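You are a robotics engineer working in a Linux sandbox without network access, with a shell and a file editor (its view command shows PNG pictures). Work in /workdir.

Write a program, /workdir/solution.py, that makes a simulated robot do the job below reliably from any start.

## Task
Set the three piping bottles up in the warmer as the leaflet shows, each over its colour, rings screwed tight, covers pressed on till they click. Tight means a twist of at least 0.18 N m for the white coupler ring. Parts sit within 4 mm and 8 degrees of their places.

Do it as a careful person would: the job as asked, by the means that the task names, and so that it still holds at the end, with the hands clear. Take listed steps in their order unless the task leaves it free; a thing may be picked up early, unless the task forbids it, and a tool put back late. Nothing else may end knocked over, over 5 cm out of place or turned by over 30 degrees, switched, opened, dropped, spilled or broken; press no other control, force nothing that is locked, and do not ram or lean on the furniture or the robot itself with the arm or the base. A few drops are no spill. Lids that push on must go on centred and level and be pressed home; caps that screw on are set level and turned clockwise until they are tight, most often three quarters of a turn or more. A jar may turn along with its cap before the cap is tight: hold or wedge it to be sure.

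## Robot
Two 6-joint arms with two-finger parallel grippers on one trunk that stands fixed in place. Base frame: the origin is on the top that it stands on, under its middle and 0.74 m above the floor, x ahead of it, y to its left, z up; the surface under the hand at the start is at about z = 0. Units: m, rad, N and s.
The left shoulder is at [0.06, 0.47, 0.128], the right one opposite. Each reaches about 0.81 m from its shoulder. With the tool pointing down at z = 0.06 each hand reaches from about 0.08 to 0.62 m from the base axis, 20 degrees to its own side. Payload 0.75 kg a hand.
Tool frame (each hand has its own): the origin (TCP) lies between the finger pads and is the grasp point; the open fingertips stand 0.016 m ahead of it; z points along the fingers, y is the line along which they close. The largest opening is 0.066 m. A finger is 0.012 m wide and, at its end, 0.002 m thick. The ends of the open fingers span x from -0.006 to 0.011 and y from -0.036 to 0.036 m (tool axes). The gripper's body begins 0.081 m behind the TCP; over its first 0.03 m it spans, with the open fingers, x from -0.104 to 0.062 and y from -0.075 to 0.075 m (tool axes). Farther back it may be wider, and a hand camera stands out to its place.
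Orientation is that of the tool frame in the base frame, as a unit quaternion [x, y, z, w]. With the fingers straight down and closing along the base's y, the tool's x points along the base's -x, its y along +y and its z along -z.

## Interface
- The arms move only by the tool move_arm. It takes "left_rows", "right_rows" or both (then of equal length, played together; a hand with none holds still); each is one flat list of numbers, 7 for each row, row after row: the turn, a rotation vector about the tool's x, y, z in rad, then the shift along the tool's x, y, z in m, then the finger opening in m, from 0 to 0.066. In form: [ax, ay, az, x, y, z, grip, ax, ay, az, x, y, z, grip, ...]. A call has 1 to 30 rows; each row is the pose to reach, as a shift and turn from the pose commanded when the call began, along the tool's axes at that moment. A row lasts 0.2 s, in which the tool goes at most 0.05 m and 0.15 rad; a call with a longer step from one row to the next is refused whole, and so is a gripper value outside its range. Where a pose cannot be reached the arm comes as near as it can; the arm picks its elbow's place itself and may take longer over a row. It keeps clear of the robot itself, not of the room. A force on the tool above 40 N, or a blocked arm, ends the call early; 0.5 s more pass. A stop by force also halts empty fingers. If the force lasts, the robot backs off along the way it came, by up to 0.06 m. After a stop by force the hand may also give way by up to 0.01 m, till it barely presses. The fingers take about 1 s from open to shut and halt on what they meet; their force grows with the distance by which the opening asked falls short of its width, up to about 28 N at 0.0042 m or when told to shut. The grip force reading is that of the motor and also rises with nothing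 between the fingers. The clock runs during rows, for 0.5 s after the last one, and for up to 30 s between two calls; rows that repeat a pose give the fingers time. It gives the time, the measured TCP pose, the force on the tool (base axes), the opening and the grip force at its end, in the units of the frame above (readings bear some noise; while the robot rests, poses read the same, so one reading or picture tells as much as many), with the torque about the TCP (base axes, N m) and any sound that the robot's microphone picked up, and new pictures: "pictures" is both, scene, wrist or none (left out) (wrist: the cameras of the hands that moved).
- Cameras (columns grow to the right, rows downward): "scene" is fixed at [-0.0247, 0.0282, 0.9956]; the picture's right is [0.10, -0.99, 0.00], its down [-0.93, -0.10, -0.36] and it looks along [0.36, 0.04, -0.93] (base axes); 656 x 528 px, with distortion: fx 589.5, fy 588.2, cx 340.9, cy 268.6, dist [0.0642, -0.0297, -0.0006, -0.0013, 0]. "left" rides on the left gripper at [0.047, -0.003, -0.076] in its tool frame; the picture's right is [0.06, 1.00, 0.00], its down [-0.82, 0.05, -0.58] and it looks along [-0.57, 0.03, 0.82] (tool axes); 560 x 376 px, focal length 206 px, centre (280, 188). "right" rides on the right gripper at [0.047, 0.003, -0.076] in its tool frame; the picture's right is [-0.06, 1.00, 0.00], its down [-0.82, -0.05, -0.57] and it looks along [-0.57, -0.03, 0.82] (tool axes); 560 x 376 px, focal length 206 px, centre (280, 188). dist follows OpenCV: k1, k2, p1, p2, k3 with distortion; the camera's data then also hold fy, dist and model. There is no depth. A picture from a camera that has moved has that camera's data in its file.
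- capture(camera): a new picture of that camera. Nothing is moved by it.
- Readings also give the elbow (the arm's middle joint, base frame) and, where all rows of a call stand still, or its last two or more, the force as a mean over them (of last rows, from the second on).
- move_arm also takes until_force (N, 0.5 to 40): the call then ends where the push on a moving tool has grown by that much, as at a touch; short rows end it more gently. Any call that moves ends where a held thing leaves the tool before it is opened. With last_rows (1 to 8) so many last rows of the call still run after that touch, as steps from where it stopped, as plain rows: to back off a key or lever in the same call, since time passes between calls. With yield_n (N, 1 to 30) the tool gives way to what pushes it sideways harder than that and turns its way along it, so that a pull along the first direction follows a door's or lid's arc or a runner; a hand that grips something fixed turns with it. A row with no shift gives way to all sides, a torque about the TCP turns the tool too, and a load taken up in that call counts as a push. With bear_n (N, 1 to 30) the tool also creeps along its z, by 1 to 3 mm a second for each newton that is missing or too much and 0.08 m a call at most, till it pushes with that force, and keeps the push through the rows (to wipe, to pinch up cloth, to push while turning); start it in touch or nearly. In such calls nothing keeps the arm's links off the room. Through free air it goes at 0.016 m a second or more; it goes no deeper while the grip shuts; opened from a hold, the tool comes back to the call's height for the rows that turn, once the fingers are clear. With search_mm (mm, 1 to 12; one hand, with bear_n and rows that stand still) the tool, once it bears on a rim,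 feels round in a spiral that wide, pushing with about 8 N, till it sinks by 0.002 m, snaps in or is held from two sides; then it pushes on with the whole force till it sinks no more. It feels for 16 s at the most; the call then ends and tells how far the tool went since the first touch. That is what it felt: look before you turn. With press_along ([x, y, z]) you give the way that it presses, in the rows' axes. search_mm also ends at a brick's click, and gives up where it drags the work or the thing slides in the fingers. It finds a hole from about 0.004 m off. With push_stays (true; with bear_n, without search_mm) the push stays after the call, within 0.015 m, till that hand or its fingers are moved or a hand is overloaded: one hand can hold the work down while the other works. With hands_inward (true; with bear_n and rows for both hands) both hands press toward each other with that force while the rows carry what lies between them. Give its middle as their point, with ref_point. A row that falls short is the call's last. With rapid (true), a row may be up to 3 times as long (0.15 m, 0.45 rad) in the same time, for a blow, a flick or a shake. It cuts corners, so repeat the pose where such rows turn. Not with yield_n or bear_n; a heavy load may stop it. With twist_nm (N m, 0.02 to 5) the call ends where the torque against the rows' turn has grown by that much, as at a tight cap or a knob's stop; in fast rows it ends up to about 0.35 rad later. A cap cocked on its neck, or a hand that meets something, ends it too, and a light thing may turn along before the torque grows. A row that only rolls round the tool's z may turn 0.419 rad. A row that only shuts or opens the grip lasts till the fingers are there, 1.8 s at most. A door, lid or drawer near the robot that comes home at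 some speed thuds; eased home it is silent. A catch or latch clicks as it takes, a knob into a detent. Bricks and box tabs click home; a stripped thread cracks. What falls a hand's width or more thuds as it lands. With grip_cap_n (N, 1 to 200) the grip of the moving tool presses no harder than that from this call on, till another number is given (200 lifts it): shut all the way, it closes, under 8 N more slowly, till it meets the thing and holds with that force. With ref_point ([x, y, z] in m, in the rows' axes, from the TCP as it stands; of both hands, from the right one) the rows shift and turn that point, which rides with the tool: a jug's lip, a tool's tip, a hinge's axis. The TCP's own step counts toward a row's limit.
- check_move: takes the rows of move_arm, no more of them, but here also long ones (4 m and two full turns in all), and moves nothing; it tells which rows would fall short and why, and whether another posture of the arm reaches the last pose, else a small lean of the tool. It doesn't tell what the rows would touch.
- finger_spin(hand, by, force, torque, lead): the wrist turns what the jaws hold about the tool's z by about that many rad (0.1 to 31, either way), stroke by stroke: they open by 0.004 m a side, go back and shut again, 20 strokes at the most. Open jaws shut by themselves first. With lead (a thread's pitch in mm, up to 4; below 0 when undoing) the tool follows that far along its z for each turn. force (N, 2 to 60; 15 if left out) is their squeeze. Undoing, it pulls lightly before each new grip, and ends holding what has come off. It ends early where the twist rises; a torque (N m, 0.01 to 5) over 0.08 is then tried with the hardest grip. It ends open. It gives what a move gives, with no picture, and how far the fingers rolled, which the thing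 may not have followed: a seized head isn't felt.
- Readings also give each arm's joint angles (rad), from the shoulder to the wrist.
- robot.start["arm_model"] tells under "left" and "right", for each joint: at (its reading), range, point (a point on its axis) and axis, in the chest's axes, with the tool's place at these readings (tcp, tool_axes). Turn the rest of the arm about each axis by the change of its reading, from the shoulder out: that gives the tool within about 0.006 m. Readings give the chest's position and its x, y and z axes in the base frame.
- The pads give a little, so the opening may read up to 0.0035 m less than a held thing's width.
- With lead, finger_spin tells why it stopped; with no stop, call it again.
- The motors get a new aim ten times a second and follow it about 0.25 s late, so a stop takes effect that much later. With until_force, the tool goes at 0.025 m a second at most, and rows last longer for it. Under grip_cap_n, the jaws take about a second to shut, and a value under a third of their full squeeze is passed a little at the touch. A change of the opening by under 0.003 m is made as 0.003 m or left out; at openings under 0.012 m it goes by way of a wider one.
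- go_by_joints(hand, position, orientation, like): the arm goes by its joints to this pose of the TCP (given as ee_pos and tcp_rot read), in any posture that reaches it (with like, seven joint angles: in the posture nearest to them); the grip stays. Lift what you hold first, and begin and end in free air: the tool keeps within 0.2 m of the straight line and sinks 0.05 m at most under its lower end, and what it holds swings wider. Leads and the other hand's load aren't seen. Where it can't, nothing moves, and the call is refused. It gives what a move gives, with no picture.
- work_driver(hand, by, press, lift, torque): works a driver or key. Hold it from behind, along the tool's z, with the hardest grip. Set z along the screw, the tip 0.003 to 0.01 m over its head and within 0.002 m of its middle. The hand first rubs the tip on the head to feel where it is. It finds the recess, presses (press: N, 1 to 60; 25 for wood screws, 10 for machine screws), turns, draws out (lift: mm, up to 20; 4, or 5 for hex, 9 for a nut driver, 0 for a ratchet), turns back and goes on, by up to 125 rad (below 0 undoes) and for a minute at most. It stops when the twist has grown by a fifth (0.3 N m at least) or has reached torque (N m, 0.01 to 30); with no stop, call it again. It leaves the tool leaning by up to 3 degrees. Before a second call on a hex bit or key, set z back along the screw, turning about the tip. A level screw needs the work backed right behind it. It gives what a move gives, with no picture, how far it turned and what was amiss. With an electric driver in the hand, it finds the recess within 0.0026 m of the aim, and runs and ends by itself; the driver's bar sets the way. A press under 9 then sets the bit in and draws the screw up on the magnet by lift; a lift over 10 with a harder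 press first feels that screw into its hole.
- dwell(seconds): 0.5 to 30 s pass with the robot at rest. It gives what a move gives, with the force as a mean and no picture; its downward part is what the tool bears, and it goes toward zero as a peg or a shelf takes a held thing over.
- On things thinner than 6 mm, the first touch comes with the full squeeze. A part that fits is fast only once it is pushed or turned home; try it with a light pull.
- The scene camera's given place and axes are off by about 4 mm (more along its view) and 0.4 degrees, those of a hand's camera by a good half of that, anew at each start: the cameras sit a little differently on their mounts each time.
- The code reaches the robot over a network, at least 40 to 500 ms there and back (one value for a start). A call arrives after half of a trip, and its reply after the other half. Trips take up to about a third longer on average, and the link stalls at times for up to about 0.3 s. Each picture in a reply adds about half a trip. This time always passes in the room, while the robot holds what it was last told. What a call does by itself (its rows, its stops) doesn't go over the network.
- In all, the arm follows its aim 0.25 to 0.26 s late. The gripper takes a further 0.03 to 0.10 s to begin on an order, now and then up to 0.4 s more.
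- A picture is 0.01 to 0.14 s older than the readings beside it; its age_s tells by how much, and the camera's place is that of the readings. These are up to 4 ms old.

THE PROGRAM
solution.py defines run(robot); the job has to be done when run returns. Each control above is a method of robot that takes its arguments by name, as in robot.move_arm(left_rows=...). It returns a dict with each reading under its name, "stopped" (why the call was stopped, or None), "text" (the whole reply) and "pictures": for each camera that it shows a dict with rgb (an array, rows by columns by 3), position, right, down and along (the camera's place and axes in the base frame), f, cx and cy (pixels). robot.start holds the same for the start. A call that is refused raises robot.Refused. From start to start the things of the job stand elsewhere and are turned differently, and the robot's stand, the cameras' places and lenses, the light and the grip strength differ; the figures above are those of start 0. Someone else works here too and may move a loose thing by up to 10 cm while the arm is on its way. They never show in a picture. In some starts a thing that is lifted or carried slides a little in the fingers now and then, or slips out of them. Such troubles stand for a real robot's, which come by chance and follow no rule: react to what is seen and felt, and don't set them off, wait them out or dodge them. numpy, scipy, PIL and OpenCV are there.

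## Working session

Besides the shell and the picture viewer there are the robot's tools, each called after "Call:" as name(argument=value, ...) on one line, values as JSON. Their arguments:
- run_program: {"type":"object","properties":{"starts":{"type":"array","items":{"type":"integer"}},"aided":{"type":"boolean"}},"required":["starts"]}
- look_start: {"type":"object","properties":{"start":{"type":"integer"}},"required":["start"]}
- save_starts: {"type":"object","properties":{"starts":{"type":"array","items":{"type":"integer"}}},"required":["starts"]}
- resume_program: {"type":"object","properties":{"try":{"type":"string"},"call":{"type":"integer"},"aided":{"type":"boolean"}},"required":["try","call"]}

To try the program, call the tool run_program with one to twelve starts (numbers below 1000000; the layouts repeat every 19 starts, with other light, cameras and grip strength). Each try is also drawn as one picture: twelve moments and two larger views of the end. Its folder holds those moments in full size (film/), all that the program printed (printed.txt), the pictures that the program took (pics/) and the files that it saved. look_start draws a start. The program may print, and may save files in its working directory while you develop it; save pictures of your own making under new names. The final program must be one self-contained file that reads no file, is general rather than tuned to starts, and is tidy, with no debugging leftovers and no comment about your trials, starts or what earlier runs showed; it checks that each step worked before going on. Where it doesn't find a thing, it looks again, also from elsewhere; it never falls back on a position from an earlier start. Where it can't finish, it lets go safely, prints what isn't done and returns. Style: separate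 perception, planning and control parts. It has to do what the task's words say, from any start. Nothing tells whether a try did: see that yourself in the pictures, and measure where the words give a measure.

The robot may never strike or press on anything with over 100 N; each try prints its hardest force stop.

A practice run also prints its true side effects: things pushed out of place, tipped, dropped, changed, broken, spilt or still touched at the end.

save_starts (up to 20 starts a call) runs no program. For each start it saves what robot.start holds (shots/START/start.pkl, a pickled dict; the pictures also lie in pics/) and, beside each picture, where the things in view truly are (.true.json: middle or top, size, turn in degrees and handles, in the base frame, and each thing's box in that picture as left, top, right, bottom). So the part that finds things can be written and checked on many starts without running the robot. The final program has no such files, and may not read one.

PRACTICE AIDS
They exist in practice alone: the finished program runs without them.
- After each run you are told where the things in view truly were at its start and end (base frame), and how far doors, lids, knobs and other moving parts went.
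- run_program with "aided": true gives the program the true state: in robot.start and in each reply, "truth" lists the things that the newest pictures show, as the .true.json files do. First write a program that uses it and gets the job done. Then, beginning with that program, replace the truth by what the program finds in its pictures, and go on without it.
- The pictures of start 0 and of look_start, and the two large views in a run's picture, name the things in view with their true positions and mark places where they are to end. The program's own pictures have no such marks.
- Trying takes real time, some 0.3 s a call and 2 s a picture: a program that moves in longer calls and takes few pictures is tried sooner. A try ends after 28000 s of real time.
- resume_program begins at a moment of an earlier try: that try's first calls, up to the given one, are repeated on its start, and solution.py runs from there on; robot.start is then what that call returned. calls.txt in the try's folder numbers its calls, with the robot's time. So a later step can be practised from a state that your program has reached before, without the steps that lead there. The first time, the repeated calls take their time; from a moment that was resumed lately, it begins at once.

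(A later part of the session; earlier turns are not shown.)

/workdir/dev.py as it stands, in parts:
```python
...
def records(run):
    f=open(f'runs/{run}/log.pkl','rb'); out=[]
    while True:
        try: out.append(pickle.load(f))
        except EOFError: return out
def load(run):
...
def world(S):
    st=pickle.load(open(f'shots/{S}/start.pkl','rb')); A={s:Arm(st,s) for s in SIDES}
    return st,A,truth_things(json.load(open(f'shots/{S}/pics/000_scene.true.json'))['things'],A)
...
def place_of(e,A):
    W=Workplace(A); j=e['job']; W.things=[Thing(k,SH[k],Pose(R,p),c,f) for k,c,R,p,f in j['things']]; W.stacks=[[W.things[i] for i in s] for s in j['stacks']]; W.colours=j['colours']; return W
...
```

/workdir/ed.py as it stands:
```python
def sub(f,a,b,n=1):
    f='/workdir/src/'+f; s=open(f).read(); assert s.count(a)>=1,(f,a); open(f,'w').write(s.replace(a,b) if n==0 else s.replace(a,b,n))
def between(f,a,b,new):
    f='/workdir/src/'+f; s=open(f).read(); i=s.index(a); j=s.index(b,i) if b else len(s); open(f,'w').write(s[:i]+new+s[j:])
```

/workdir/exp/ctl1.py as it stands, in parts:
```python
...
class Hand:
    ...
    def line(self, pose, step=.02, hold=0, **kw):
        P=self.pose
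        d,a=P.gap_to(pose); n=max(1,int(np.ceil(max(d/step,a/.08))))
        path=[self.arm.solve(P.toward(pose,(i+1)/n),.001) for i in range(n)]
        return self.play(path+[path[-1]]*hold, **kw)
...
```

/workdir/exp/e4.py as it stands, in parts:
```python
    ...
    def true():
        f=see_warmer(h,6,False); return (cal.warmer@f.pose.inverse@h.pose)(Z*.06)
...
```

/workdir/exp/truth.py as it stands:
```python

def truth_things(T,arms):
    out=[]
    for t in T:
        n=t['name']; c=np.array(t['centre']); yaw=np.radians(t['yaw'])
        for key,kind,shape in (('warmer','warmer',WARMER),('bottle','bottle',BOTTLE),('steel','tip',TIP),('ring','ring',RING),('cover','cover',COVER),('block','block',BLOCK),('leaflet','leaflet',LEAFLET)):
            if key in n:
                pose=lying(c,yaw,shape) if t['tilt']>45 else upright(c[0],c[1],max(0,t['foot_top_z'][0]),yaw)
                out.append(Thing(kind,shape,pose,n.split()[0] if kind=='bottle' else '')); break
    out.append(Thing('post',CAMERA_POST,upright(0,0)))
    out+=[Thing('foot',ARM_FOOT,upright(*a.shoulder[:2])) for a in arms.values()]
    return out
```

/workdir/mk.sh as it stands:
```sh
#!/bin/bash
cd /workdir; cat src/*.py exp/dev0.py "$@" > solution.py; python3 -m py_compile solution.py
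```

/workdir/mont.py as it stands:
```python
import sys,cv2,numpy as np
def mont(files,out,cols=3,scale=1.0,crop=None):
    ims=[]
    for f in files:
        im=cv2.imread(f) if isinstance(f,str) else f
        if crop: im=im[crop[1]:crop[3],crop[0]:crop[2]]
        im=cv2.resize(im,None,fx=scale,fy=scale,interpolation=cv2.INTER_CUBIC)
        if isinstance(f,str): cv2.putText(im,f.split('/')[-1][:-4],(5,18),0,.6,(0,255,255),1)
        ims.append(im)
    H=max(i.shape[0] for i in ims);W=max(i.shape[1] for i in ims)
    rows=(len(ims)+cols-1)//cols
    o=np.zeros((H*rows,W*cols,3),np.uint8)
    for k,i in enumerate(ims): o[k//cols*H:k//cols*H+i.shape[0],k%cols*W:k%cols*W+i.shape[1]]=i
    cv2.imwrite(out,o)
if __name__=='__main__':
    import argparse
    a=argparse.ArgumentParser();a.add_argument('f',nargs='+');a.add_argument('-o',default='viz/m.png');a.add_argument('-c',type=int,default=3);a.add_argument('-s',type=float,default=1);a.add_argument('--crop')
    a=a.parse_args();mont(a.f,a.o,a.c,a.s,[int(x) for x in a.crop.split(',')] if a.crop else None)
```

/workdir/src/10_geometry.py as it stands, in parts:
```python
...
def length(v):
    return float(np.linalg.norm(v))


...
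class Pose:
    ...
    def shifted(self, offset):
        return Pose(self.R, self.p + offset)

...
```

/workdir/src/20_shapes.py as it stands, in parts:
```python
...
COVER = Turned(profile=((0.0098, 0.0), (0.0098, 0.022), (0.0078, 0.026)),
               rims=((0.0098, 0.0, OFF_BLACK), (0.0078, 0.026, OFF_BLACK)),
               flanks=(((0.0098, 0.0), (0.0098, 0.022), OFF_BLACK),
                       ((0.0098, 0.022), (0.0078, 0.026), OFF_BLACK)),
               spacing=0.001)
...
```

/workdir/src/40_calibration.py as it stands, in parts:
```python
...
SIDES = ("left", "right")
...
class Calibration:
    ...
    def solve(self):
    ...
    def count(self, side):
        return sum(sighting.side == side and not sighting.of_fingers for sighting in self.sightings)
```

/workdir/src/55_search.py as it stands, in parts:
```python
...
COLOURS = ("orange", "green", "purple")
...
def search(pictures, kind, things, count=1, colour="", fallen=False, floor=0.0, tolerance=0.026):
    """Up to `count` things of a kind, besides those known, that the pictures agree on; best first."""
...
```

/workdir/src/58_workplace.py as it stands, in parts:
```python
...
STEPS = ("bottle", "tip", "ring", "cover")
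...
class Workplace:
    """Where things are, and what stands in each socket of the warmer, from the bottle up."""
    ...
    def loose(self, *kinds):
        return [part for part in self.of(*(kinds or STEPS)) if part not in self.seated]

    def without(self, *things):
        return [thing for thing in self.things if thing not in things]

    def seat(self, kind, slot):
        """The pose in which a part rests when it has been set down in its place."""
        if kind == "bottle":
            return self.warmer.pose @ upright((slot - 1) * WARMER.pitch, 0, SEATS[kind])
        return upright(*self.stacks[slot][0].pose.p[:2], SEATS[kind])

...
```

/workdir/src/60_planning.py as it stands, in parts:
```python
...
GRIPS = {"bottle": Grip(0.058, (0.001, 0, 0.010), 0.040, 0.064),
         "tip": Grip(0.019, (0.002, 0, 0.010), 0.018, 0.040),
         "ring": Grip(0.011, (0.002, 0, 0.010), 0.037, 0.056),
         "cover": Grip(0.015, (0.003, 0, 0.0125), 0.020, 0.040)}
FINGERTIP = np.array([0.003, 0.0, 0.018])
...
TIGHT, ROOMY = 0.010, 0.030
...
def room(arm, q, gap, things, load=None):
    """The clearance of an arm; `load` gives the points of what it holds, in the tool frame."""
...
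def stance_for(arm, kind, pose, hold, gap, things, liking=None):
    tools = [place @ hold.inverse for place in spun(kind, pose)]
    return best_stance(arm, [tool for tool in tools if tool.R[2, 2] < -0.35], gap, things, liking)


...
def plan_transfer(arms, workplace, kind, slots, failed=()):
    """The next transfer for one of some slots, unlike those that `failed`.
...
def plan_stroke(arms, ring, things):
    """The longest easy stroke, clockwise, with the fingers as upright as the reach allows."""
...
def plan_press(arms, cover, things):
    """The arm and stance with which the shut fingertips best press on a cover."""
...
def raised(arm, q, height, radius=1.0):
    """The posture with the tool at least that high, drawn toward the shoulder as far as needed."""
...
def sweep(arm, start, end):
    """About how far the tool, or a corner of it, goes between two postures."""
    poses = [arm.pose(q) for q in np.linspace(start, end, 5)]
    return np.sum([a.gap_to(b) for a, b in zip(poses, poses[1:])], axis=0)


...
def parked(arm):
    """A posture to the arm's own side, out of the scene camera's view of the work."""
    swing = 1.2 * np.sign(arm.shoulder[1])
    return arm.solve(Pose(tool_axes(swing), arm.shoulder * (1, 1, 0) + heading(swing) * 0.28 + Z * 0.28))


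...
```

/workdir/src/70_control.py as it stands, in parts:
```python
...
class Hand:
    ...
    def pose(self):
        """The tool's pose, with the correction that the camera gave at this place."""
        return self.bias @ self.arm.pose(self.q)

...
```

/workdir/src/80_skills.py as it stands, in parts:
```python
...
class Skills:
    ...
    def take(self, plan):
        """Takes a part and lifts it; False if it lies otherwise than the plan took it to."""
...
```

Call:
run_program(starts=[76,77,78,79,81,82,84,85], aided=true)

```text
start 76: the program ran to its end; ended at 889 s after 319 calls; force stops 0; side effects: none; picture: runs/020_start76/film.png
truly, at the start (base frame, m): melt warmer middle [0.434, 0.107, 0.023], turned -104.0 degrees; orange piping bottle middle [0.215, 0.224, 0.046], turned -149.0 degrees; steel piping tip middle [0.234, 0.095, 0.021], turned 19.0 degrees; green piping bottle middle [0.316, 0.331, 0.046], turned -113.0 degrees; steel piping tip middle [0.332, 0.15, 0.021], turned 105.0 degrees; purple piping bottle middle [0.421, 0.425, 0.046], turned 165.0 degrees; steel piping tip middle [0.439, -0.136, 0.021], turned 95.0 degrees; white coupler ring middle [0.314, 0.018, 0.008], turned -108.0 degrees; black tip cover middle [0.142, 0.153, 0.01], turned -17.0 degrees; white coupler ring middle [0.388, -0.27, 0.008], turned 155.0 degrees; black tip cover middle [0.268, -0.194, 0.01], turned -66.0 degrees; white coupler ring middle [0.128, -0.001, 0.008], turned -109.0 degrees; black tip cover middle [0.083, -0.109, 0.01], turned -78.0 degrees; nozzle block middle [0.36, -0.11, 0.007], turned -90.0 degrees; leaflet middle [0.637, 0.181, 0.133], turned -95.0 degrees
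truly, at the end (base frame, m): melt warmer middle [0.434, 0.107, 0.023], turned -104.0 degrees; orange piping bottle middle [0.453, 0.18, 0.06], turned -104.0 degrees; green piping bottle middle [0.434, 0.106, 0.06], turned 165.0 degrees; steel piping tip middle [0.434, 0.106, 0.119], turned 103.0 degrees; purple piping bottle middle [0.416, 0.033, 0.06], turned 76.0 degrees; steel piping tip middle [0.416, 0.033, 0.119], turned 110.0 degrees; white coupler ring middle [0.453, 0.18, 0.102], turned 45.0 degrees; black tip cover middle [0.453, 0.18, 0.132], turned 105.0 degrees; white coupler ring middle [0.416, 0.033, 0.102], turned 160.0 degrees; black tip cover middle [0.434, 0.106, 0.132], turned -124.0 degrees; white coupler ring middle [0.434, 0.106, 0.102], turned -91.0 degrees; black tip cover middle [0.416, 0.033, 0.132], turned -163.0 degrees
All three bottles are set up.

start 77: the program ran to its end; ended at 833 s after 314 calls; force stops 0; side effects: none; picture: runs/020_start77/film.png
truly, at the start (base frame, m): melt warmer middle [0.339, 0.139, 0.023], turned -137.0 degrees; orange piping bottle middle [0.287, 0.364, 0.046], turned 109.0 degrees; steel piping tip middle [0.328, -0.078, 0.021], turned 69.0 degrees; green piping bottle middle [0.527, 0.315, 0.046], turned 63.0 degrees; steel piping tip middle [0.184, 0.03, 0.021], turned 151.0 degrees; purple piping bottle middle [0.135, 0.161, 0.046], turned 125.0 degrees; steel piping tip middle [0.478, -0.234, 0.021], turned 107.0 degrees; white coupler ring middle [0.242, -0.043, 0.008], turned -56.0 degrees; black tip cover middle [0.147, -0.064, 0.01], turned -48.0 degrees; white coupler ring middle [0.283, -0.178, 0.008], turned 65.0 degrees; black tip cover middle [0.467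, -0.156, 0.01], turned 162.0 degrees; white coupler ring middle [0.408, -0.344, 0.008], turned 168.0 degrees; black tip cover middle [0.275, -0.25, 0.01], turned -142.0 degrees; nozzle block middle [0.41, -0.16, 0.007], turned -90.0 degrees; leaflet middle [0.626, -0.005, 0.133], turned -93.0 degrees
truly, at the end (base frame, m): melt warmer middle [0.339, 0.139, 0.023], turned -137.0 degrees; orange piping bottle middle [0.394, 0.19, 0.06], turned 41.0 degrees; steel piping tip middle [0.34, 0.139, 0.119], turned 81.0 degrees; green piping bottle middle [0.339, 0.139, 0.06], turned -139.0 degrees; steel piping tip middle [0.394, 0.19, 0.119], turned 159.0 degrees; purple piping bottle middle [0.285, 0.087, 0.06], turned 132.0 degrees; steel piping tip middle [0.285, 0.087, 0.119], turned 153.0 degrees; white coupler ring middle [0.394, 0.19, 0.102], turned -10.0 degrees; black tip cover middle [0.394, 0.19, 0.132], turned 38.0 degrees; white coupler ring middle [0.339, 0.139, 0.102], turned 82.0 degrees; black tip cover middle [0.34, 0.139, 0.132], turned -79.0 degrees; white coupler ring middle [0.285, 0.087, 0.102], turned -161.0 degrees; black tip cover middle [0.285, 0.087, 0.132], turned -152.0 degrees
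All three bottles are set up.

start 78: the program ran to its end; ended at 901 s after 318 calls; force stops 0; side effects: none; picture: runs/020_start78/film.png
truly, at the start (base frame, m): melt warmer middle [0.234, 0.254, 0.023], turned 97.0 degrees; orange piping bottle middle [0.449, 0.151, 0.046], turned -159.0 degrees; steel piping tip middle [0.194, -0.422, 0.021], turned -116.0 degrees; green piping bottle middle [0.344, 0.16, 0.046], turned -164.0 degrees; steel piping tip middle [0.217, 0.063, 0.021], turned 43.0 degrees; purple piping bottle middle [0.075, 0.176, 0.046], turned 111.0 degrees; steel piping tip middle [0.201, -0.08, 0.021], turned -113.0 degrees; white coupler ring middle [0.493, -0.257, 0.008], turned -41.0 degrees; black tip cover middle [0.309, -0.002, 0.01], turned 58.0 degrees; white coupler ring middle [0.215, -0.245, 0.008], turned -100.0 degrees; black tip cover middle [0.206, -0.359, 0.01], turned -46.0 degrees; white coupler ring middle [0.111, -0.078, 0.008], turned -97.0 degrees; black tip cover middle [0.142, 0.012, 0.01], turned -42.0 degrees; nozzle block middle [0.36, -0.21, 0.007], turned -90.0 degrees; leaflet middle [0.625, 0.136, 0.133], turned -83.0 degrees
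truly, at the end (base frame, m): melt warmer middle [0.234, 0.254, 0.023], turned 97.0 degrees; orange piping bottle middle [0.243, 0.18, 0.06], turned -176.0 degrees; steel piping tip middle [0.243, 0.18, 0.119], turned -53.0 degrees; green piping bottle middle [0.234, 0.254, 0.06], turned -176.0 degrees; steel piping tip middle [0.234, 0.254, 0.119], turned 76.0 degrees; purple piping bottle middle [0.225, 0.329, 0.06], turned 93.0 degrees; steel piping tip middle [0.225, 0.329, 0.119], turned -88.0 degrees; white coupler ring middle [0.243, 0.18, 0.102], turned -101.0 degrees; black tip cover middle [0.225, 0.329, 0.132], turned 46.0 degrees; white coupler ring middle [0.234, 0.254, 0.102], turned -138.0 degrees; black tip cover middle [0.243, 0.18, 0.132], turned -121.0 degrees; white coupler ring middle [0.225, 0.329, 0.102], turned -95.0 degrees; black tip cover middle [0.234, 0.254, 0.132], turned 17.0 degrees
All three bottles are set up.

start 79: the program ran to its end; ended at 796 s after 313 calls; force stops 0; side effects: none; picture: runs/020_start79/film.png
truly, at the start (base frame, m): melt warmer middle [0.262, 0.115, 0.023], turned 162.0 degrees; orange piping bottle middle [0.358, 0.26, 0.046], turned 154.0 degrees; steel piping tip middle [0.288, -0.315, 0.021], turned -35.0 degrees; green piping bottle middle [0.342, -0.04, 0.046], turned -38.0 degrees; steel piping tip middle [0.516, -0.148, 0.021], turned -45.0 degrees; purple piping bottle middle [0.485, 0.087, 0.046], turned 91.0 degrees; steel piping tip middle [0.403, -0.081, 0.021], turned -6.0 degrees; white coupler ring middle [0.295, -0.246, 0.008], turned -116.0 degrees; black tip cover middle [0.222, -0.152, 0.01], turned -112.0 degrees; white coupler ring middle [0.219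, -0.056, 0.008], turned -157.0 degrees; black tip cover middle [0.443, -0.01, 0.01], turned 172.0 degrees; white coupler ring middle [0.076, -0.079, 0.008], turned 68.0 degrees; black tip cover middle [0.32, -0.178, 0.01], turned 32.0 degrees; nozzle block middle [0.41, -0.21, 0.007], turned -90.0 degrees; leaflet middle [0.646, 0.14, 0.133], turned -98.0 degrees
truly, at the end (base frame, m): melt warmer middle [0.262, 0.115, 0.023], turned 162.0 degrees; orange piping bottle middle [0.333, 0.092, 0.06], turned 160.0 degrees; steel piping tip middle [0.191, 0.138, 0.119], turned -67.0 degrees; green piping bottle middle [0.262, 0.115, 0.06], turned -20.0 degrees; steel piping tip middle [0.333, 0.092, 0.119], turned -8.0 degrees; purple piping bottle middle [0.191, 0.138, 0.06], turned 71.0 degrees; steel piping tip middle [0.262, 0.115, 0.119], turned -8.0 degrees; white coupler ring middle [0.262, 0.115, 0.102], turned -86.0 degrees; black tip cover middle [0.333, 0.092, 0.132], turned -65.0 degrees; white coupler ring middle [0.333, 0.092, 0.102], turned -156.0 degrees; black tip cover middle [0.262, 0.115, 0.132], turned 81.0 degrees; white coupler ring middle [0.191, 0.138, 0.102], turned -42.0 degrees; black tip cover middle [0.191, 0.138, 0.132], turned -110.0 degrees
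All three bottles are set up.

start 81: the program ran to its end; ended at 911 s after 318 calls; force stops 0; side effects: none; picture: runs/020_start81/film.png
truly, at the start (base frame, m): melt warmer middle [0.322, 0.076, 0.023], turned -74.0 degrees; orange piping bottle middle [0.196, 0.153, 0.046], turned -47.0 degrees; steel piping tip middle [0.084, -0.082, 0.021], turned 156.0 degrees; green piping bottle middle [0.436, -0.087, 0.046], turned 88.0 degrees; steel piping tip middle [0.297, -0.346, 0.021], turned 2.0 degrees; purple piping bottle middle [0.193, 0.264, 0.046], turned -153.0 degrees; steel piping tip middle [0.11, 0.04, 0.021], turned 0.0 degrees; white coupler ring middle [0.217, -0.285, 0.008], turned -97.0 degrees; black tip cover middle [0.082, 0.09, 0.01], turned 152.0 degrees; white coupler ring middle [0.296, -0.191, 0.008], turned -54.0 degrees; black tip cover middle [0.157, -0.143, 0.01], turned -116.0 degrees; white coupler ring middle [0.475, -0.297, 0.008], turned 15.0 degrees; black tip cover middle [0.129, -0.264, 0.01], turned -81.0 degrees; nozzle block middle [0.36, -0.21, 0.007], turned -90.0 degrees; leaflet middle [0.629, 0.189, 0.133], turned -90.0 degrees
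truly, at the end (base frame, m): melt warmer middle [0.322, 0.076, 0.023], turned -74.0 degrees; orange piping bottle middle [0.301, 0.148, 0.06], turned -77.0 degrees; steel piping tip middle [0.322, 0.076, 0.119], turned 63.0 degrees; green piping bottle middle [0.322, 0.076, 0.06], turned 104.0 degrees; purple piping bottle middle [0.343, 0.005, 0.06], turned -164.0 degrees; steel piping tip middle [0.301, 0.148, 0.119], turned -49.0 degrees; white coupler ring middle [0.343, 0.005, 0.102], turned -49.0 degrees; black tip cover middle [0.301, 0.148, 0.132], turned 32.0 degrees; white coupler ring middle [0.301, 0.148, 0.102], turned 21.0 degrees; black tip cover middle [0.344, 0.005, 0.132], turned -37.0 degrees; white coupler ring middle [0.322, 0.076, 0.102], turned 63.0 degrees; black tip cover middle [0.322, 0.076, 0.132], turned 17.0 degrees
All three bottles are set up.

start 82: the program ran to its end; ended at 827 s after 308 calls; force stops 0; side effects: none; picture: runs/020_start82/film.png
truly, at the start (base frame, m): melt warmer middle [0.401, 0.149, 0.023], turned 173.0 degrees; orange piping bottle middle [0.259, 0.473, 0.046], turned 20.0 degrees; steel piping tip middle [0.252, -0.095, 0.021], turned 83.0 degrees; green piping bottle middle [0.234, 0.324, 0.046], turned 27.0 degrees; purple piping bottle middle [0.21, 0.188, 0.046], turned -37.0 degrees; steel piping tip middle [0.319, -0.367, 0.021], turned -129.0 degrees; white coupler ring middle [0.509, -0.141, 0.008], turned 65.0 degrees; black tip cover middle [0.219, 0.043, 0.01], turned 164.0 degrees; white coupler ring middle [0.333, 0.018, 0.008], turned 121.0 degrees; black tip cover middle [0.334, -0.095, 0.01], turned -56.0 degrees; white coupler ring middle [0.17,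 -0.009, 0.008], turned -159.0 degrees; black tip cover middle [0.258, -0.289, 0.01], turned 36.0 degrees; nozzle block middle [0.41, -0.16, 0.007], turned -90.0 degrees; leaflet middle [0.713, 0.13, 0.133], turned -90.0 degrees
truly, at the end (base frame, m): melt warmer middle [0.401, 0.149, 0.023], turned 173.0 degrees; orange piping bottle middle [0.476, 0.138, 0.06], turned -8.0 degrees; steel piping tip middle [0.476, 0.138, 0.119], turned 112.0 degrees; green piping bottle middle [0.401, 0.149, 0.06], turned 80.0 degrees; steel piping tip middle [0.401, 0.149, 0.119], turned 63.0 degrees; purple piping bottle middle [0.327, 0.158, 0.06], turned -8.0 degrees; steel piping tip middle [0.328, 0.158, 0.119], turned 171.0 degrees; white coupler ring middle [0.327, 0.158, 0.102], turned -10.0 degrees; black tip cover middle [0.476, 0.138, 0.132], turned 74.0 degrees; white coupler ring middle [0.401, 0.149, 0.102], turned 122.0 degrees; black tip cover middle [0.328, 0.158, 0.132], turned -147.0 degrees; white coupler ring middle [0.476, 0.138, 0.102], turned -142.0 degrees; black tip cover middle [0.401, 0.149, 0.132], turned -89.0 degrees
All three bottles are set up.

start 84: the program ran to its end; ended at 908 s after 334 calls; force stops 0; side effects: none; picture: runs/020_start84/film.png
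truly, at the start (base frame, m): melt warmer middle [0.149, 0.151, 0.023], turned 159.0 degrees; orange piping bottle middle [0.216, 0.366, 0.046], turned 33.0 degrees; steel piping tip middle [0.194, -0.069, 0.021], turned 26.0 degrees; green piping bottle middle [0.027, 0.286, 0.046], turned -51.0 degrees; steel piping tip middle [0.335, 0.096, 0.021], turned -167.0 degrees; purple piping bottle middle [0.362, 0.037, 0.046], turned -127.0 degrees; steel piping tip middle [0.305, -0.072, 0.021], turned 148.0 degrees; white coupler ring middle [0.317, -0.377, 0.008], turned -23.0 degrees; black tip cover middle [0.399, -0.13, 0.01], turned 178.0 degrees; white coupler ring middle [0.169, -0.345, 0.008], turned -68.0 degrees; black tip cover middle [0.285, 0.032, 0.01], turned 146.0 degrees; white coupler ring middle [0.181, -0.261, 0.008], turned 151.0 degrees; black tip cover middle [0.171, -0.118, 0.01], turned -20.0 degrees; nozzle block middle [0.31, -0.21, 0.007], turned -90.0 degrees; leaflet middle [0.554, -0.06, 0.133], turned -93.0 degrees
truly, at the end (base frame, m): melt warmer middle [0.149, 0.151, 0.023], turned 159.0 degrees; orange piping bottle middle [0.22, 0.124, 0.06], turned -23.0 degrees; steel piping tip middle [0.149, 0.15, 0.119], turned 24.0 degrees; green piping bottle middle [0.15, 0.15, 0.06], turned 67.0 degrees; steel piping tip middle [0.22, 0.124, 0.119], turned 175.0 degrees; purple piping bottle middle [0.079, 0.177, 0.06], turned 156.0 degrees; steel piping tip middle [0.079, 0.177, 0.119], turned 116.0 degrees; white coupler ring middle [0.15, 0.15, 0.102], turned 84.0 degrees; black tip cover middle [0.149, 0.15, 0.132], turned -92.0 degrees; white coupler ring middle [0.22, 0.124, 0.102], turned 129.0 degrees; black tip cover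 middle [0.079, 0.177, 0.133], turned -152.0 degrees; white coupler ring middle [0.079, 0.177, 0.102], turned 107.0 degrees; black tip cover middle [0.22, 0.124, 0.132], turned -56.0 degrees
Setback: the left arm has no free way
Setback: the left arm has no free way
Setback: the left arm has no free way
Setback: the left arm has no free way
Setback: the left arm has no free way
Setback: the left arm has no free way
Setback: the left arm has no free way
Setback: the left arm has no free way
Not done: the cover at the purple place is not fastened

start 85: the program ran to its end; ended at 885 s after 302 calls; force stops 0; side effects: none; picture: runs/020_start85/film.png
truly, at the start (base frame, m): melt warmer middle [0.225, 0.015, 0.023], turned 4.0 degrees; orange piping bottle middle [0.327, 0.478, 0.046], turned -23.0 degrees; steel piping tip middle [0.357, 0.16, 0.021], turned -148.0 degrees; green piping bottle middle [0.178, 0.197, 0.046], turned 79.0 degrees; steel piping tip middle [0.261, -0.296, 0.021], turned 109.0 degrees; purple piping bottle middle [0.167, 0.306, 0.046], turned -95.0 degrees; steel piping tip middle [0.347, -0.252, 0.021], turned -97.0 degrees; white coupler ring middle [0.242, 0.136, 0.008], turned 125.0 degrees; black tip cover middle [0.31, -0.145, 0.01], turned 24.0 degrees; white coupler ring middle [0.44, 0.017, 0.008], turned 91.0 degrees; black tip cover middle [0.235, -0.154, 0.01], turned -154.0 degrees; white coupler ring middle [0.183, -0.103, 0.008], turned 173.0 degrees; black tip cover middle [0.143, -0.156, 0.01], turned 2.0 degrees; nozzle block middle [0.41, -0.16, 0.007], turned -90.0 degrees; leaflet middle [0.593, -0.032, 0.133], turned -86.0 degrees
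truly, at the end (base frame, m): melt warmer middle [0.225, 0.016, 0.023], turned 4.0 degrees; orange piping bottle middle [0.15, 0.011, 0.06], turned -89.0 degrees; steel piping tip middle [0.3, 0.02, 0.119], turned -164.0 degrees; green piping bottle middle [0.225, 0.015, 0.06], turned -178.0 degrees; steel piping tip middle [0.225, 0.015, 0.119], turned 147.0 degrees; purple piping bottle middle [0.3, 0.02, 0.06], turned -88.0 degrees; white coupler ring middle [0.3, 0.02, 0.102], turned 64.0 degrees; black tip cover middle [0.3, 0.02, 0.132], turned -43.0 degrees; white coupler ring middle [0.15, 0.011, 0.102], turned 94.0 degrees; black tip cover middle [0.225, 0.015, 0.132], turned -87.0 degrees; white coupler ring middle [0.225, 0.015, 0.102], turned -139.0 degrees; black tip cover middle [0.15, 0.01, 0.132], turned -77.0 degrees
All three bottles are set up.
```

```bash
cd /workdir; cat > dig.py <<'EOF'
import glob,re,sys,collections,numpy as np
for f in sorted(glob.glob(f'runs/{sys.argv[1]}*/log.txt')):
    last='';ev=[];F=[];end='';n=collections.Counter();ring=[]
    for l in open(f):
        if l[:1].isdigit():
            last=l.split()[0]; m=re.search(r'F \[(.*?)\]',l); v=np.array(eval(m.group(1)))
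            if 'press<advance' not in l: F.append((round(float(np.linalg.norm(v))),last,l.split()[1].split('<')[1] if '<' in l.split()[1] else ''))
            rest=l.split('gap')[1].split('|')[0].split(None,1)
            if len(rest)>1 and rest[1].strip() and 'snap' not in rest[1] and 'twist' not in rest[1] and 'torque' not in rest[1]: ev.append(f'{last}:{rest[1].strip()[:90]}')
        elif l.startswith('END'): end=' '.join(w[:5] for w in l.split())
        elif re.search('SETBACK|NOT |GONE|RIM|searching|warmer off|slot None|SLID',l):
            t=l.strip()[:70]; t='staging' if 'slot None' in l else t; n[t]+=1
            if n[t]<4: ev.append(f'{last}:{t}')
        elif 'fit held far' in l:
            v=[float(x) for x in re.findall(r'-?\d+\.\d*',l)]
            if np.linalg.norm(v[1:4])>3.5 or np.linalg.norm(v[4:7])>6: ev.append(f'{last}:far {v[0]} {np.linalg.norm(v[1:4]):.0f}mm {np.linalg.norm(v[4:7]):.0f}deg')
    print(f.split('/')[1],end,'F',sorted(F)[-2:],'\n    ','; '.join(ev))
EOF
python3 dig.py 020; grep -m1 -B6 SETBACK runs/020_start84/log.txt | cut -c1-170
```

```text
020_start76 END 0 cpu 150.9 rss 225 F [(15, '201', 'screw'), (15, '203', 'screw')] 
     
020_start77 END 0 cpu 174.5 rss 225 F [(13, '272', 'release'), (14, '92', 'lower')] 
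     263:staging; 274:staging
020_start78 END 0 cpu 168.4 rss 225 F [(14, '83', 'lower'), (15, '71', 'lower')] 
     85:staging; 91:far 0.64 4mm 8deg; 159:MET A RIM; 163:MET A RIM; 196:staging; 252:far 0.82 5mm 7deg; 293:staging
020_start79 END 0 cpu 167.7 rss 225 F [(15, '111', 'lower'), (16, '62', 'approach')] 
     111:MET A RIM; 276:staging
020_start81 END 0 cpu 162.2 rss 225 F [(14, '87', 'approach'), (15, '115', 'screw')] 
     82:far 0.79 3mm 9deg; 84:far 0.77 3mm 8deg; 178:staging; 279:staging
020_start82 END 0 cpu 154.6 rss 225 F [(13, '21', 'calibrate_arms'), (15, '57', 'lower')] 
     57:MET A RIM; 259:far 0.78 6mm 6deg
020_start84 END 1 cpu 179.9 rss 225 F [(12, '160', 'approach'), (12, '95', 'lower')] 
     90:far 0.83 4mm 3deg; 195:staging; 294:staging; 309:SETBACK the left arm has no free way; 329:SETBACK the left arm has no free way; 331:SETBACK the left arm has no free way
020_start85 END 0 cpu 167.6 rss 225 F [(14, '110', 'lower'), (15, '123', 'screw')] 
     256:far 0.9 4mm 6deg
   fit cover 0.83 n=118 [-0.   0.1  1.2] [ 0.1  0.1 -0.2]
   miss [ 1.5  0.2 -0.1]
308 grip<pick_up<take l t=851 [181.5 -47.9  24.3] F [0.1, 0.2, 4.8] Tz 0.08 gap 0.0185   
309 glide<rise<pick_up l t=853 [181.9 -47.4  80. ] F [-0.1, -1.4, -4.8] Tz -0.07 gap 0.0185   | cover [186 -50  66] y24.0 t90
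   fit held near 0.77 n=64 [ 0.1 -0.2  0.9] [0.1 0.1 0.4]
   hold vs plan [ 1.   0.  -0.8] [-0.1  0.4 -0.3]
SETBACK the left arm has no free way
```

View /workdir/runs/020_start84/film.png

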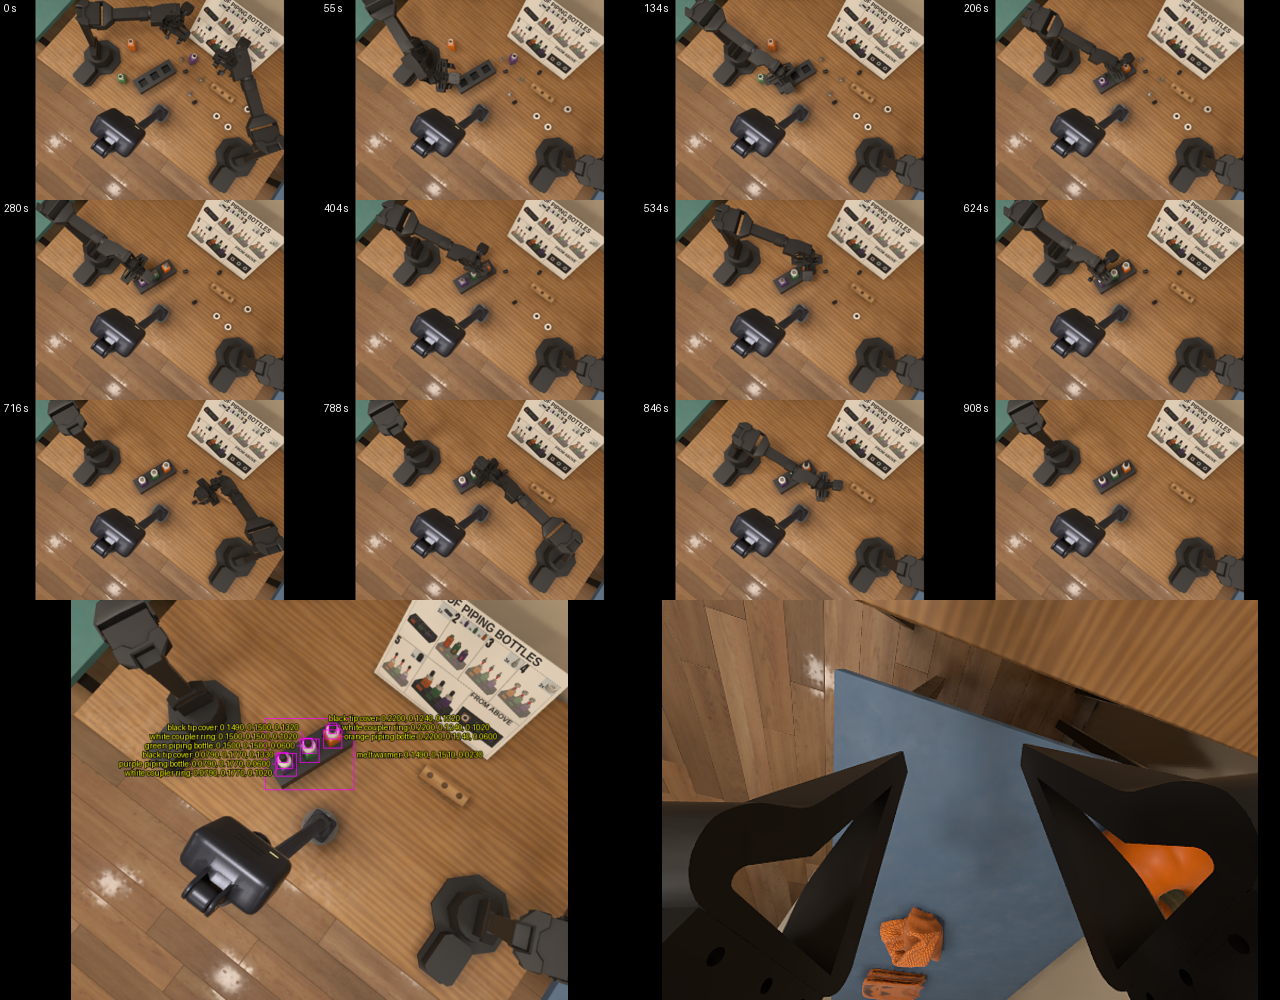

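```bash
cd /workdir && cat > moved.py <<'EOF'
from dev import *
for f in sorted(glob.glob(f'runs/{sys.argv[1]}*/log.pkl')):
    run=f.split('/')[1]; S=int(run.split('start')[1])
    known=[(t['name'],np.array(t['centre'])) for g in glob.glob(f'shots/{S%19}/pics/*.true.json') for t in json.load(open(g))['things']]
    out=[]; n=0; tool=np.zeros(3)
    for r in records(run):
        if 'n' in r: n=r['n']; tool=np.array(r['rep'][r['side']+'_ee_pos'])
        tr=r.get('truth') or r.get('rep',{}).get('truth') or r.get('start',{}).get('truth') or []
        for t in tr:
            c=np.array(t['centre']); low=c[2]<{'bottle':.05,'leaflet':.2,'bowl':.1}.get(t['name'].split()[-1],.03)
            if low and not any(k==t['name'] and length(c-p)<.008 for k,p in known):
                known.append((t['name'],c))
                if n and length(c-tool)>.03 and any(w in t['name'] for w in ('bottle','tip','ring','warmer','block','leaflet')): out.append((n,t['name'].split()[-1],(c*1e3).round().astype(int).tolist()))
    print(run,out)
EOF
python3 moved.py 01[789]; python3 moved.py 020
cat > t_1.py <<'EOF'
from dev import *
L,A=load('020_start84'); e=L[329]; W=place_of(e,A); arm=A['left']
cover=W.stacks[2][-1]; side,st=plan_press(A,cover,W.without(*W.stacks[2])); print(side,st.q,st.above,e['q'],e['side'])
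q0=[x for k,x in L.items() if isinstance(k,int) and k<=329 and x['side']=='left'][-1]['q']; print(q0,arm.pose(q0).p,arm.pose(st.above).p)
for t in W.things: print(t.name,[round(room(arm,q,.036,[t])*1e3) for q in np.linspace(q0,st.above,8)])
EOF
python3 t_1.py
```

```text
017_start42 []
017_start47 []
018_start38 []
018_start39 []
018_start42 []
018_start47 []
019_start57 []
019_start58 []
019_start59 []
019_start60 []
019_start61 [(229, 'cover', [114, -290, 10])]
019_start62 []
019_start63 []
019_start64 [(147, 'ring', [217, -173, 8]), (148, 'ring', [253, -198, 8])]
019_start65 [(184, 'ring', [182, -313, 8]), (185, 'ring', [183, -354, 8])]
019_start66 []
020_start76 []
020_start77 []
020_start78 []
020_start79 []
020_start81 []
020_start82 []
020_start84 []
020_start85 []
left [-1.51 -0.18  1.98 -0.    1.34  0.06] [-1.51 -0.21  1.82 -0.    1.52  0.06] [-1.99  0.1   1.83  0.71  1.83  0.85] left
[-1.99  0.1   1.83  0.71  1.83  0.85] [0.07 0.17 0.2 ] [0.08 0.17 0.22]
post [50, 33, 15, 15, 34, 46, 49, 45]
foot [60, 60, 60, 60, 60, 60, 60, 60]
foot [60, 60, 60, 60, 60, 60, 60, 60]
warmer [60, 60, 60, 60, 60, 60, 60, 60]
leaflet [60, 60, 60, 60, 60, 60, 60, 60]
orange bottle [60, 60, 60, 60, 60, 60, 60, 60]
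green bottle [60, 60, 60, 60, 60, 60, 60, 60]
purple bottle [60, 60, 60, 60, 60, 60, 60, 60]
ring [60, 60, 60, 60, 60, 60, 60, 60]
ring [60, 60, 60, 60, 60, 60, 60, 60]
ring [60, 60, 60, 60, 60, 60, 60, 60]
cover [60, 60, 60, 60, 60, 60, 60, 60]
cover [60, 60, 60, 60, 60, 60, 60, 60]
cover [43, 38, 35, 34, 36, 41, 50, 60]
tip [60, 60, 60, 60, 60, 60, 60, 60]
tip [60, 60, 60, 60, 60, 60, 60, 60]
tip [51, 46, 44, 43, 44, 49, 58, 60]
block [60, 60, 60, 60, 60, 60, 60, 60]
```

```bash
cd /workdir && grep -B3 -A12 "^147 " runs/019_start64/log.txt | cut -c1-170; echo; grep -B3 -A12 "^184 " runs/019_start65/log.txt | cut -c1-170
```

```text
   fit snug ring 0.85 n=133 [ 0.4 -0.1 -0.5] [-0.4 -0.3  0. ]
   fit free ring 0.86 n=130 [ 0.5 -0.2 -0.8] [-0.8 -0.6 -0. ]
PLAN ring [ 173.9 -144.     7.2] left slot 1 cost 0.3 lean 24
147 go<approach<take l t=467 [ 175.  -140.4   68. ] F [2.2, -10.6, -0.3] Tz -0.01 gap 0.0559   | ring [ 217 -173    8] y71.0 t0
   fit recognised ring 0.54 n=0 [ 29.8 -18.5   2.2] [ 0.2  0.  -0. ]
PLAN ring [ 203.7 -162.5    9.4] left slot 1 cost 0.5 lean 24
148 go<approach<take l t=470 [ 206.1 -160.8   79.1] F [-1.7, 9.8, -0.2] Tz -0.01 gap 0.0559   
   fit recognised ring 0.51 n=0 [ 53.5 -36.    0.2] [ 0.2 -0.  75. ]
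PLAN ring [ 567.1 -174.3    7.6] right slot 2 cost 0.9 lean 35
149 park<go<approach l t=478 [162.1 733.9 265.6] F [1.6, 4.6, 2.1] Tz 0.0 gap 0.0559   
150 go<approach<take r t=483 [ 559.2 -181.    55.7] F [1.3, 1.2, 2.5] Tz -0.09 gap 0.0559   | ring [ 569 -176    8] y-172.0 t0
   fit recognised ring 0.46 n=0 [4.3 3.7 1.8] [-0.3  0.2  0. ]
   fit ring 0.82 n=170 [-0.1 -0.   0.1] [-0.2  0.4  0. ]
   miss [ 9.9  7.7 33.9]
151 glide<close_in<take r t=485 [ 568.2 -173.    46.8] F [-5.1, -3.7, 1.7] Tz 0.01 gap 0.0559   | ring [ 569 -176    8] y-172.0 t0
   fit ring 0.80 n=170 [0.1 0.2 1.1] [-0.1  0.3  0. ]

   fit free ring 0.87 n=132 [-0.6 -0.  -0.5] [ 0.1 -0.7  0. ]
PLAN ring [ 179.8 -260.5    7.6] right slot None cost 0.9 lean 0
183 park<go<approach l t=592 [159.1 730.1 266.8] F [1.5, 3.5, 0.6] Tz -0.02 gap 0.0558   
184 go<approach<take r t=597 [ 179.7 -264.9   67.8] F [0.4, 1.4, 3.2] Tz 0.04 gap 0.056   | ring [ 182 -313    8] y143.0 t0
   fit recognised ring 0.66 n=0 [  1.6 -47.8  -1.8] [ 0.  0. -0.]
PLAN ring [ 181.3 -308.4    5.8] right slot None cost 1.0 lean -12
185 go<approach<take r t=603 [ 183.6 -303.    73.8] F [-2.2, -2.4, -0.7] Tz 0.03 gap 0.056   | ring [ 183 -354    8] y143.0 t0
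   fit recognised ring 0.66 n=0 [  1.1 -46.9  -0.1] [  0.   -0.1 -60. ]
PLAN ring [ 182.5 -355.2    5.7] right slot None cost 1.1 lean -12
186 go<approach<take r t=609 [ 182.4 -352.7   71.8] F [3.9, 3.0, -1.1] Tz -0.04 gap 0.056   | ring [ 183 -354    8] y143.0 t0
   fit recognised ring 0.64 n=0 [-0.1  0.7 -0.3] [  0.1  -0.  -60. ]
   fit ring 0.93 n=142 [ 0.1  0.1 -0.4] [ 0.1  0.  -0. ]
   miss [-14.1  -1.2  52.4]
187 glide<close_in<take r t=611 [ 185.6 -351.    42.5] F [0.7, 1.0, 2.3] Tz -0.05 gap 0.056   | ring [ 183 -354    8] y143.0 t0
   fit ring 0.93 n=145 [-0.2  0.5  0.3] [-0.1  0.   0. ]
   miss [-4.7  0.  24.3]
```

```bash
cd /workdir && cat t_plan.py; python3 - <<'EOF'
from ed import *
between('60_planning.py','def plan_route','def parked','''def routes(arm, start, end):
    """Ways between two postures, the plain ones first and then some over a point picked by chance."""
    yield [start, end]
    for height in (0.14, 0.18, 0.22, 0.26, 0.31):
        first, last = raised(arm, start, height), raised(arm, end, height)
        yield [start, first, last, end]
        if height > 0.2:
            yield [start, first, raised(arm, first, height, 0.33), raised(arm, last, height, 0.33), last, end]
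    chance = np.random.default_rng(0)
    for height, spread in itertools.product((0.18, 0.24, 0.3), np.linspace(0.1, 0.4, 30)):
        first, last = raised(arm, start, height), raised(arm, end, height)
        via = first + (last - first) * chance.uniform(0.2, 0.8, 6) + spread * chance.normal(size=6)
        via = arm.solve(arm.pose(via), spare=0.01)
        if via is not None and via[4] > 0.4:
            yield [start, first, via, last, end]


def plan_route(arm, start, end, gap, things, load=None):
    """Postures that lead from one to another: clear of what is known, and over anything bottle high."""
    def lowest(tool):
        return tool(load if load is not None else [FINGERTIP])[:, 2].min()

    def spare_at(q):
        tool = arm.pose(q)
        wanted = min(ROOMY, *(clear - 0.004 + 0.12 * length(tool.p - pose.p) for pose, clear in ends))
        height = min(0.11, *(lowest(pose) - 0.015 + 0.6 * length((tool.p - pose.p)[:2]) for pose, _ in ends))
        return min(room(arm, q, gap, things, load) - wanted, (lowest(tool) - height) / 3)

    ends = [(arm.pose(q), room(arm, q, gap, things, load)) for q in (start, end)]
    best, best_spare = None, -0.015
    for route in routes(arm, start, end):
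        spare = np.inf
        for q in itertools.chain.from_iterable(
                np.linspace(a, b, 2 + int(sweep(arm, a, b) @ (50, 5)))[1:] for a, b in zip(route, route[1:])):
            spare = min(spare, spare_at(q))
            if spare <= best_spare:
                break
        else:
            best, best_spare = route[1:], spare
        if best_spare > -0.002:
            break
    return best


''')
EOF
cat > t_1.py <<'EOF'
from dev import *
L,A=load('020_start84'); e=L[329]; W=place_of(e,A); arm=A['left']
cover=W.stacks[2][-1]; side,st=plan_press(A,cover,W.without(*W.stacks[2]))
def rep(q0,q1,gap,things,load=None):
    t=time.time(); r=plan_route(arm,q0,q1,gap,things,load); print(time.time()-t,r and np.array([q0]+r))
    if r: print([[round(room(arm,q,gap,things,load)*1e3) for q in np.linspace(a,b,8)] for a,b in zip([q0]+r,r)])
rep(e['q'],st.above,.036,W.things)
e=L[309]; W=place_of(e,A); h=e['job']['hands']['left']; part=W.things[h[2]]; hold=Pose(*h[3])
st=stance_for(arm,'cover',W.seat('cover',2),hold,.04,W.without(part,*W.stacks[2]))
rep(e['q'],st.above,.0185,W.without(part),hold(COVER.hull))
EOF
python3 t_1.py
```

```text
from dev import *
def trace_found(*a): pass
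for S in range(int(sys.argv[1]),19,2):
    st,A,T=world(S); W=Workplace(A); W.things=T; W.colours=COLOURS; t0=time.time(); line=''
    for kind in STEPS:
        line+='| '
        for _ in range(7):
            slots=[k for k in range(3) if len(W.stacks[k])<=STEPS.index(kind)]
            if not slots or not W.loose(kind): break
            p=plan_transfer(A,W,kind,slots)
            if not p: line+='---- '; break
            line+='%s%+d%s:%.1f '%(p.side[0],np.degrees(np.arcsin(-p.take.tool.R[2,0])),'S' if p.slot is None else '',p.cost); p.part.pose=p.goal
            if p.slot is not None:
                W.stacks[p.slot].append(p.part)
                if kind=='ring':
                    k=plan_stroke(A,p.part,W.without(*W.stacks[p.slot])); line+='(%s%.0f/%.0f) '%(k.side[0],np.degrees(np.arcsin(-k.grasp.R[2,0])),np.degrees(k.span)) if k else '(NOSTROKE) '
                if kind=='cover':
                    k=plan_press(A,p.part,W.without(*W.stacks[p.slot])); line+='(%s%.0f) '%(k[0][0],np.degrees(np.arcsin(-k[1].tool.R[2,0]))) if k else '(NOPRESS) '
    print(S,line,'%.0fs'%(time.time()-t0),flush=True)
0.10885262489318848 [[-1.99  0.1   1.83  0.71  1.83  0.85]
 [-1.99  0.1   1.83  0.71  1.83  0.85]
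 [-1.58 -0.02  1.86  0.38  1.86  0.79]
 [-1.51 -0.21  1.82  0.    1.52  0.06]
 [-1.51 -0.21  1.82 -0.    1.52  0.06]]
[[43, 43, 43, 43, 43, 43, 43, 43], [43, 42, 36, 33, 34, 41, 54, 60], [60, 60, 60, 53, 47, 47, 53, 45], [45, 45, 45, 45, 45, 45, 45, 45]]
1.8012824058532715 None
```

```bash
cd /workdir && cat >> t_1.py <<'EOF'
print(e['q'],st.above,arm.pose(e['q']).p,arm.pose(st.above).p)
T=W.without(part)
for r in list(routes(arm,e['q'],st.above))[:9]:
    print(len(r),[[round(room(arm,q,.0185,T,hold(COVER.hull))*1e3) for q in np.linspace(a,b,6)] for a,b in zip(r,r[1:])], [arm.pose(q).p for q in r[1:2]])
EOF
python3 t_1.py | tail -10
```

```text
[-1.39  0.41  1.56  0.2   0.76 -0.46] [-2.03  0.19  1.84  0.81  1.92  0.79] [ 0.18 -0.05  0.08] [0.06 0.17 0.19]
2 [[41, 11, -13, -22, -17, 42]] [array([0.06, 0.17, 0.19])]
4 [[41, 41, 41, 41, 41, 41], [41, 11, -15, -20, -17, 42], [42, 42, 42, 42, 42, 42]] [array([ 0.18, -0.05,  0.14])]
4 [[41, 42, 42, 42, 42, 41], [41, 11, -18, -19, -18, 42], [42, 42, 42, 42, 42, 42]] [array([ 0.18, -0.05,  0.18])]
4 [[41, 42, 43, 43, 42, 41], [41, 11, -20, -16, -20, 51], [51, 51, 51, 51, 48, 42]] [array([ 0.18, -0.05,  0.22])]
6 [[41, 42, 43, 43, 42, 41], [41, 47, 60, 60, 60, 56], [56, 33, 28, 27, 14, 51], [51, 51, 51, 51, 51, 51], [51, 51, 51, 51, 48, 42]] [array([ 0.18, -0.05,  0.22])]
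4 [[41, 43, 44, 44, 43, 41], [41, 12, -23, -16, -21, 51], [51, 50, 50, 50, 50, 42]] [array([ 0.18, -0.05,  0.26])]
6 [[41, 43, 44, 44, 43, 41], [41, 47, 60, 60, 60, 60], [60, 50, 51, 26, 13, 51], [51, 51, 51, 51, 51, 51], [51, 50, 50, 50, 50, 42]] [array([ 0.18, -0.05,  0.26])]
4 [[41, 45, 48, 48, 45, 41], [41, 14, -22, -19, -24, 51], [51, 48, 46, 46, 48, 42]] [array([ 0.18, -0.05,  0.31])]
6 [[41, 45, 48, 48, 45, 41], [41, 47, 60, 60, 60, 60], [60, 50, 51, 26, 12, 51], [51, 51, 51, 51, 51, 51], [51, 48, 46, 46, 48, 42]] [array([ 0.18, -0.05,  0.31])]
```

```bash
cd /workdir && python3 - <<'EOF'
from ed import *
sub('60_planning.py','''        if height > 0.2:
            yield [start, first, raised(arm, first, height, 0.33), raised(arm, last, height, 0.33), last, end]
''','''        for radius in (0.33, 0.26, 0.2) if height > 0.2 else ():
            yield [start, first, raised(arm, first, height, radius), raised(arm, last, height, radius), last, end]
''')
EOF
python3 t_1.py | sed -n 7,16p
cat > t_plan.py <<'EOF'
from dev import *
def trace_found(*a): pass
for S in range(int(sys.argv[1]),19,2):
    st,A,T=world(S); W=Workplace(A); W.things=T; W.colours=COLOURS; t0=time.time(); line=''
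    Q={s:parked(A[s]) for s in SIDES}
    def go(s,q,gap,part=None,hold=None):
        global line
        for o in SIDES:
            if o!=s and np.abs(Q[o]-parked(A[o])).max()>.1:
                if plan_route(A[o],Q[o],parked(A[o]),.056,W.without(part)) is None: line+='NOPARK '
                Q[o]=parked(A[o])
        if plan_route(A[s],Q[s],q,gap,W.without(part),hold and hold(part.shape.hull)) is None: line+='NOROUTE '
        Q[s]=q
    for kind in STEPS:
        line+='| '
        for _ in range(7):
            slots=[k for k in range(3) if len(W.stacks[k])<=STEPS.index(kind)]
            if not slots or not W.loose(kind): break
            p=plan_transfer(A,W,kind,slots)
            if not p: line+='---- '; break
            go(p.side,p.take.above,GRIPS[kind].opening)
            g=stance_for(A[p.side],kind,p.goal,p.hold,GRIPS[kind].opening,W.without(p.part,*(W.stacks[p.slot] if p.slot is not None else ())))
            go(p.side,g.above,GRIPS[kind].width,p.part,p.hold)
            line+='%s%+d%s:%.1f '%(p.side[0],np.degrees(np.arcsin(-p.take.tool.R[2,0])),'S' if p.slot is None else '',p.cost); p.part.pose=p.goal
            if p.slot is not None:
                W.stacks[p.slot].append(p.part)
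                if kind=='ring':
                    k=plan_stroke(A,p.part,W.without(*W.stacks[p.slot])); line+='(%s%.0f/%.0f) '%(k.side[0],np.degrees(np.arcsin(-k.grasp.R[2,0])),np.degrees(k.span)) if k else '(NOSTROKE) '
                    go(k.side,A[k.side].solve((p.part.pose@k.grasp).shifted(Z*.04)),.056)
                if kind=='cover':
                    k=plan_press(A,p.part,W.without(*W.stacks[p.slot])); line+='(%s%.0f) '%(k[0][0],np.degrees(np.arcsin(-k[1].tool.R[2,0]))) if k else '(NOPRESS) '
                    go(k[0],k[1].above,.036)
    print(S,line if 'NO' in line or '--' in line else 'ok '+str(line.count('S:')),'%.0fs'%(time.time()-t0),flush=True)
EOF
(OMP_NUM_THREADS=1 python3 t_plan.py 0 & OMP_NUM_THREADS=1 python3 t_plan.py 1; wait)
```

```text
[[43, 46, 50, 50, 50, 50, 50, 50], [50, 51, 52, 53, 54, 55, 56, 57], [57, 44, 31, 36, 57, 60, 60, 60], [60, 60, 60, 60, 60, 55, 50, 45], [45, 45, 45, 45, 45, 45, 45, 45]]
0.18195462226867676 [[-1.39  0.41  1.56  0.2   0.76 -0.46]
 [-1.39  0.32  1.23  0.15  1.18 -0.37]
 [-1.39 -0.82  2.31  0.15  1.24 -0.36]
 [-2.03 -0.04  2.04  0.82  1.95  0.82]
 [-2.03  0.15  1.8   0.83  1.98  0.86]
 [-2.03  0.19  1.84  0.81  1.92  0.79]]
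[[41, 42, 42, 43, 43, 42, 42, 41], [41, 50, 60, 60, 60, 60, 60, 60], [60, 60, 60, 60, 60, 60, 60, 60], [60, 60, 60, 60, 60, 60, 58, 51], [51, 51, 51, 51, 51, 50, 46, 42]]
[-1.39  0.41  1.56  0.2   0.76 -0.46] [-2.03  0.19  1.84  0.81  1.92  0.79] [ 0.18 -0.05  0.08] [0.06 0.17 0.19]
2 [[41, 11, -13, -22, -17, 42]] [array([0.06, 0.17, 0.19])]
0 ok 0 21s
1 ok 1 25s
2 ok 1 14s
3 ok 1 22s
4 ok 0 18s
6 ok 0 13s
5 ok 2 35s
8 ok 2 24s
7 ok 2 19s
10 ok 0 12s
9 ok 0 20s
12 ok 2 20s
11 ok 1 26s
14 ok 1 29s
13 ok 1 17s
16 ok 0 19s
15 ok 1 27s
18 ok 1 24s
17 ok 2 22s
```

```bash
cd /workdir && ./mk.sh
```

```text
(no output)
```

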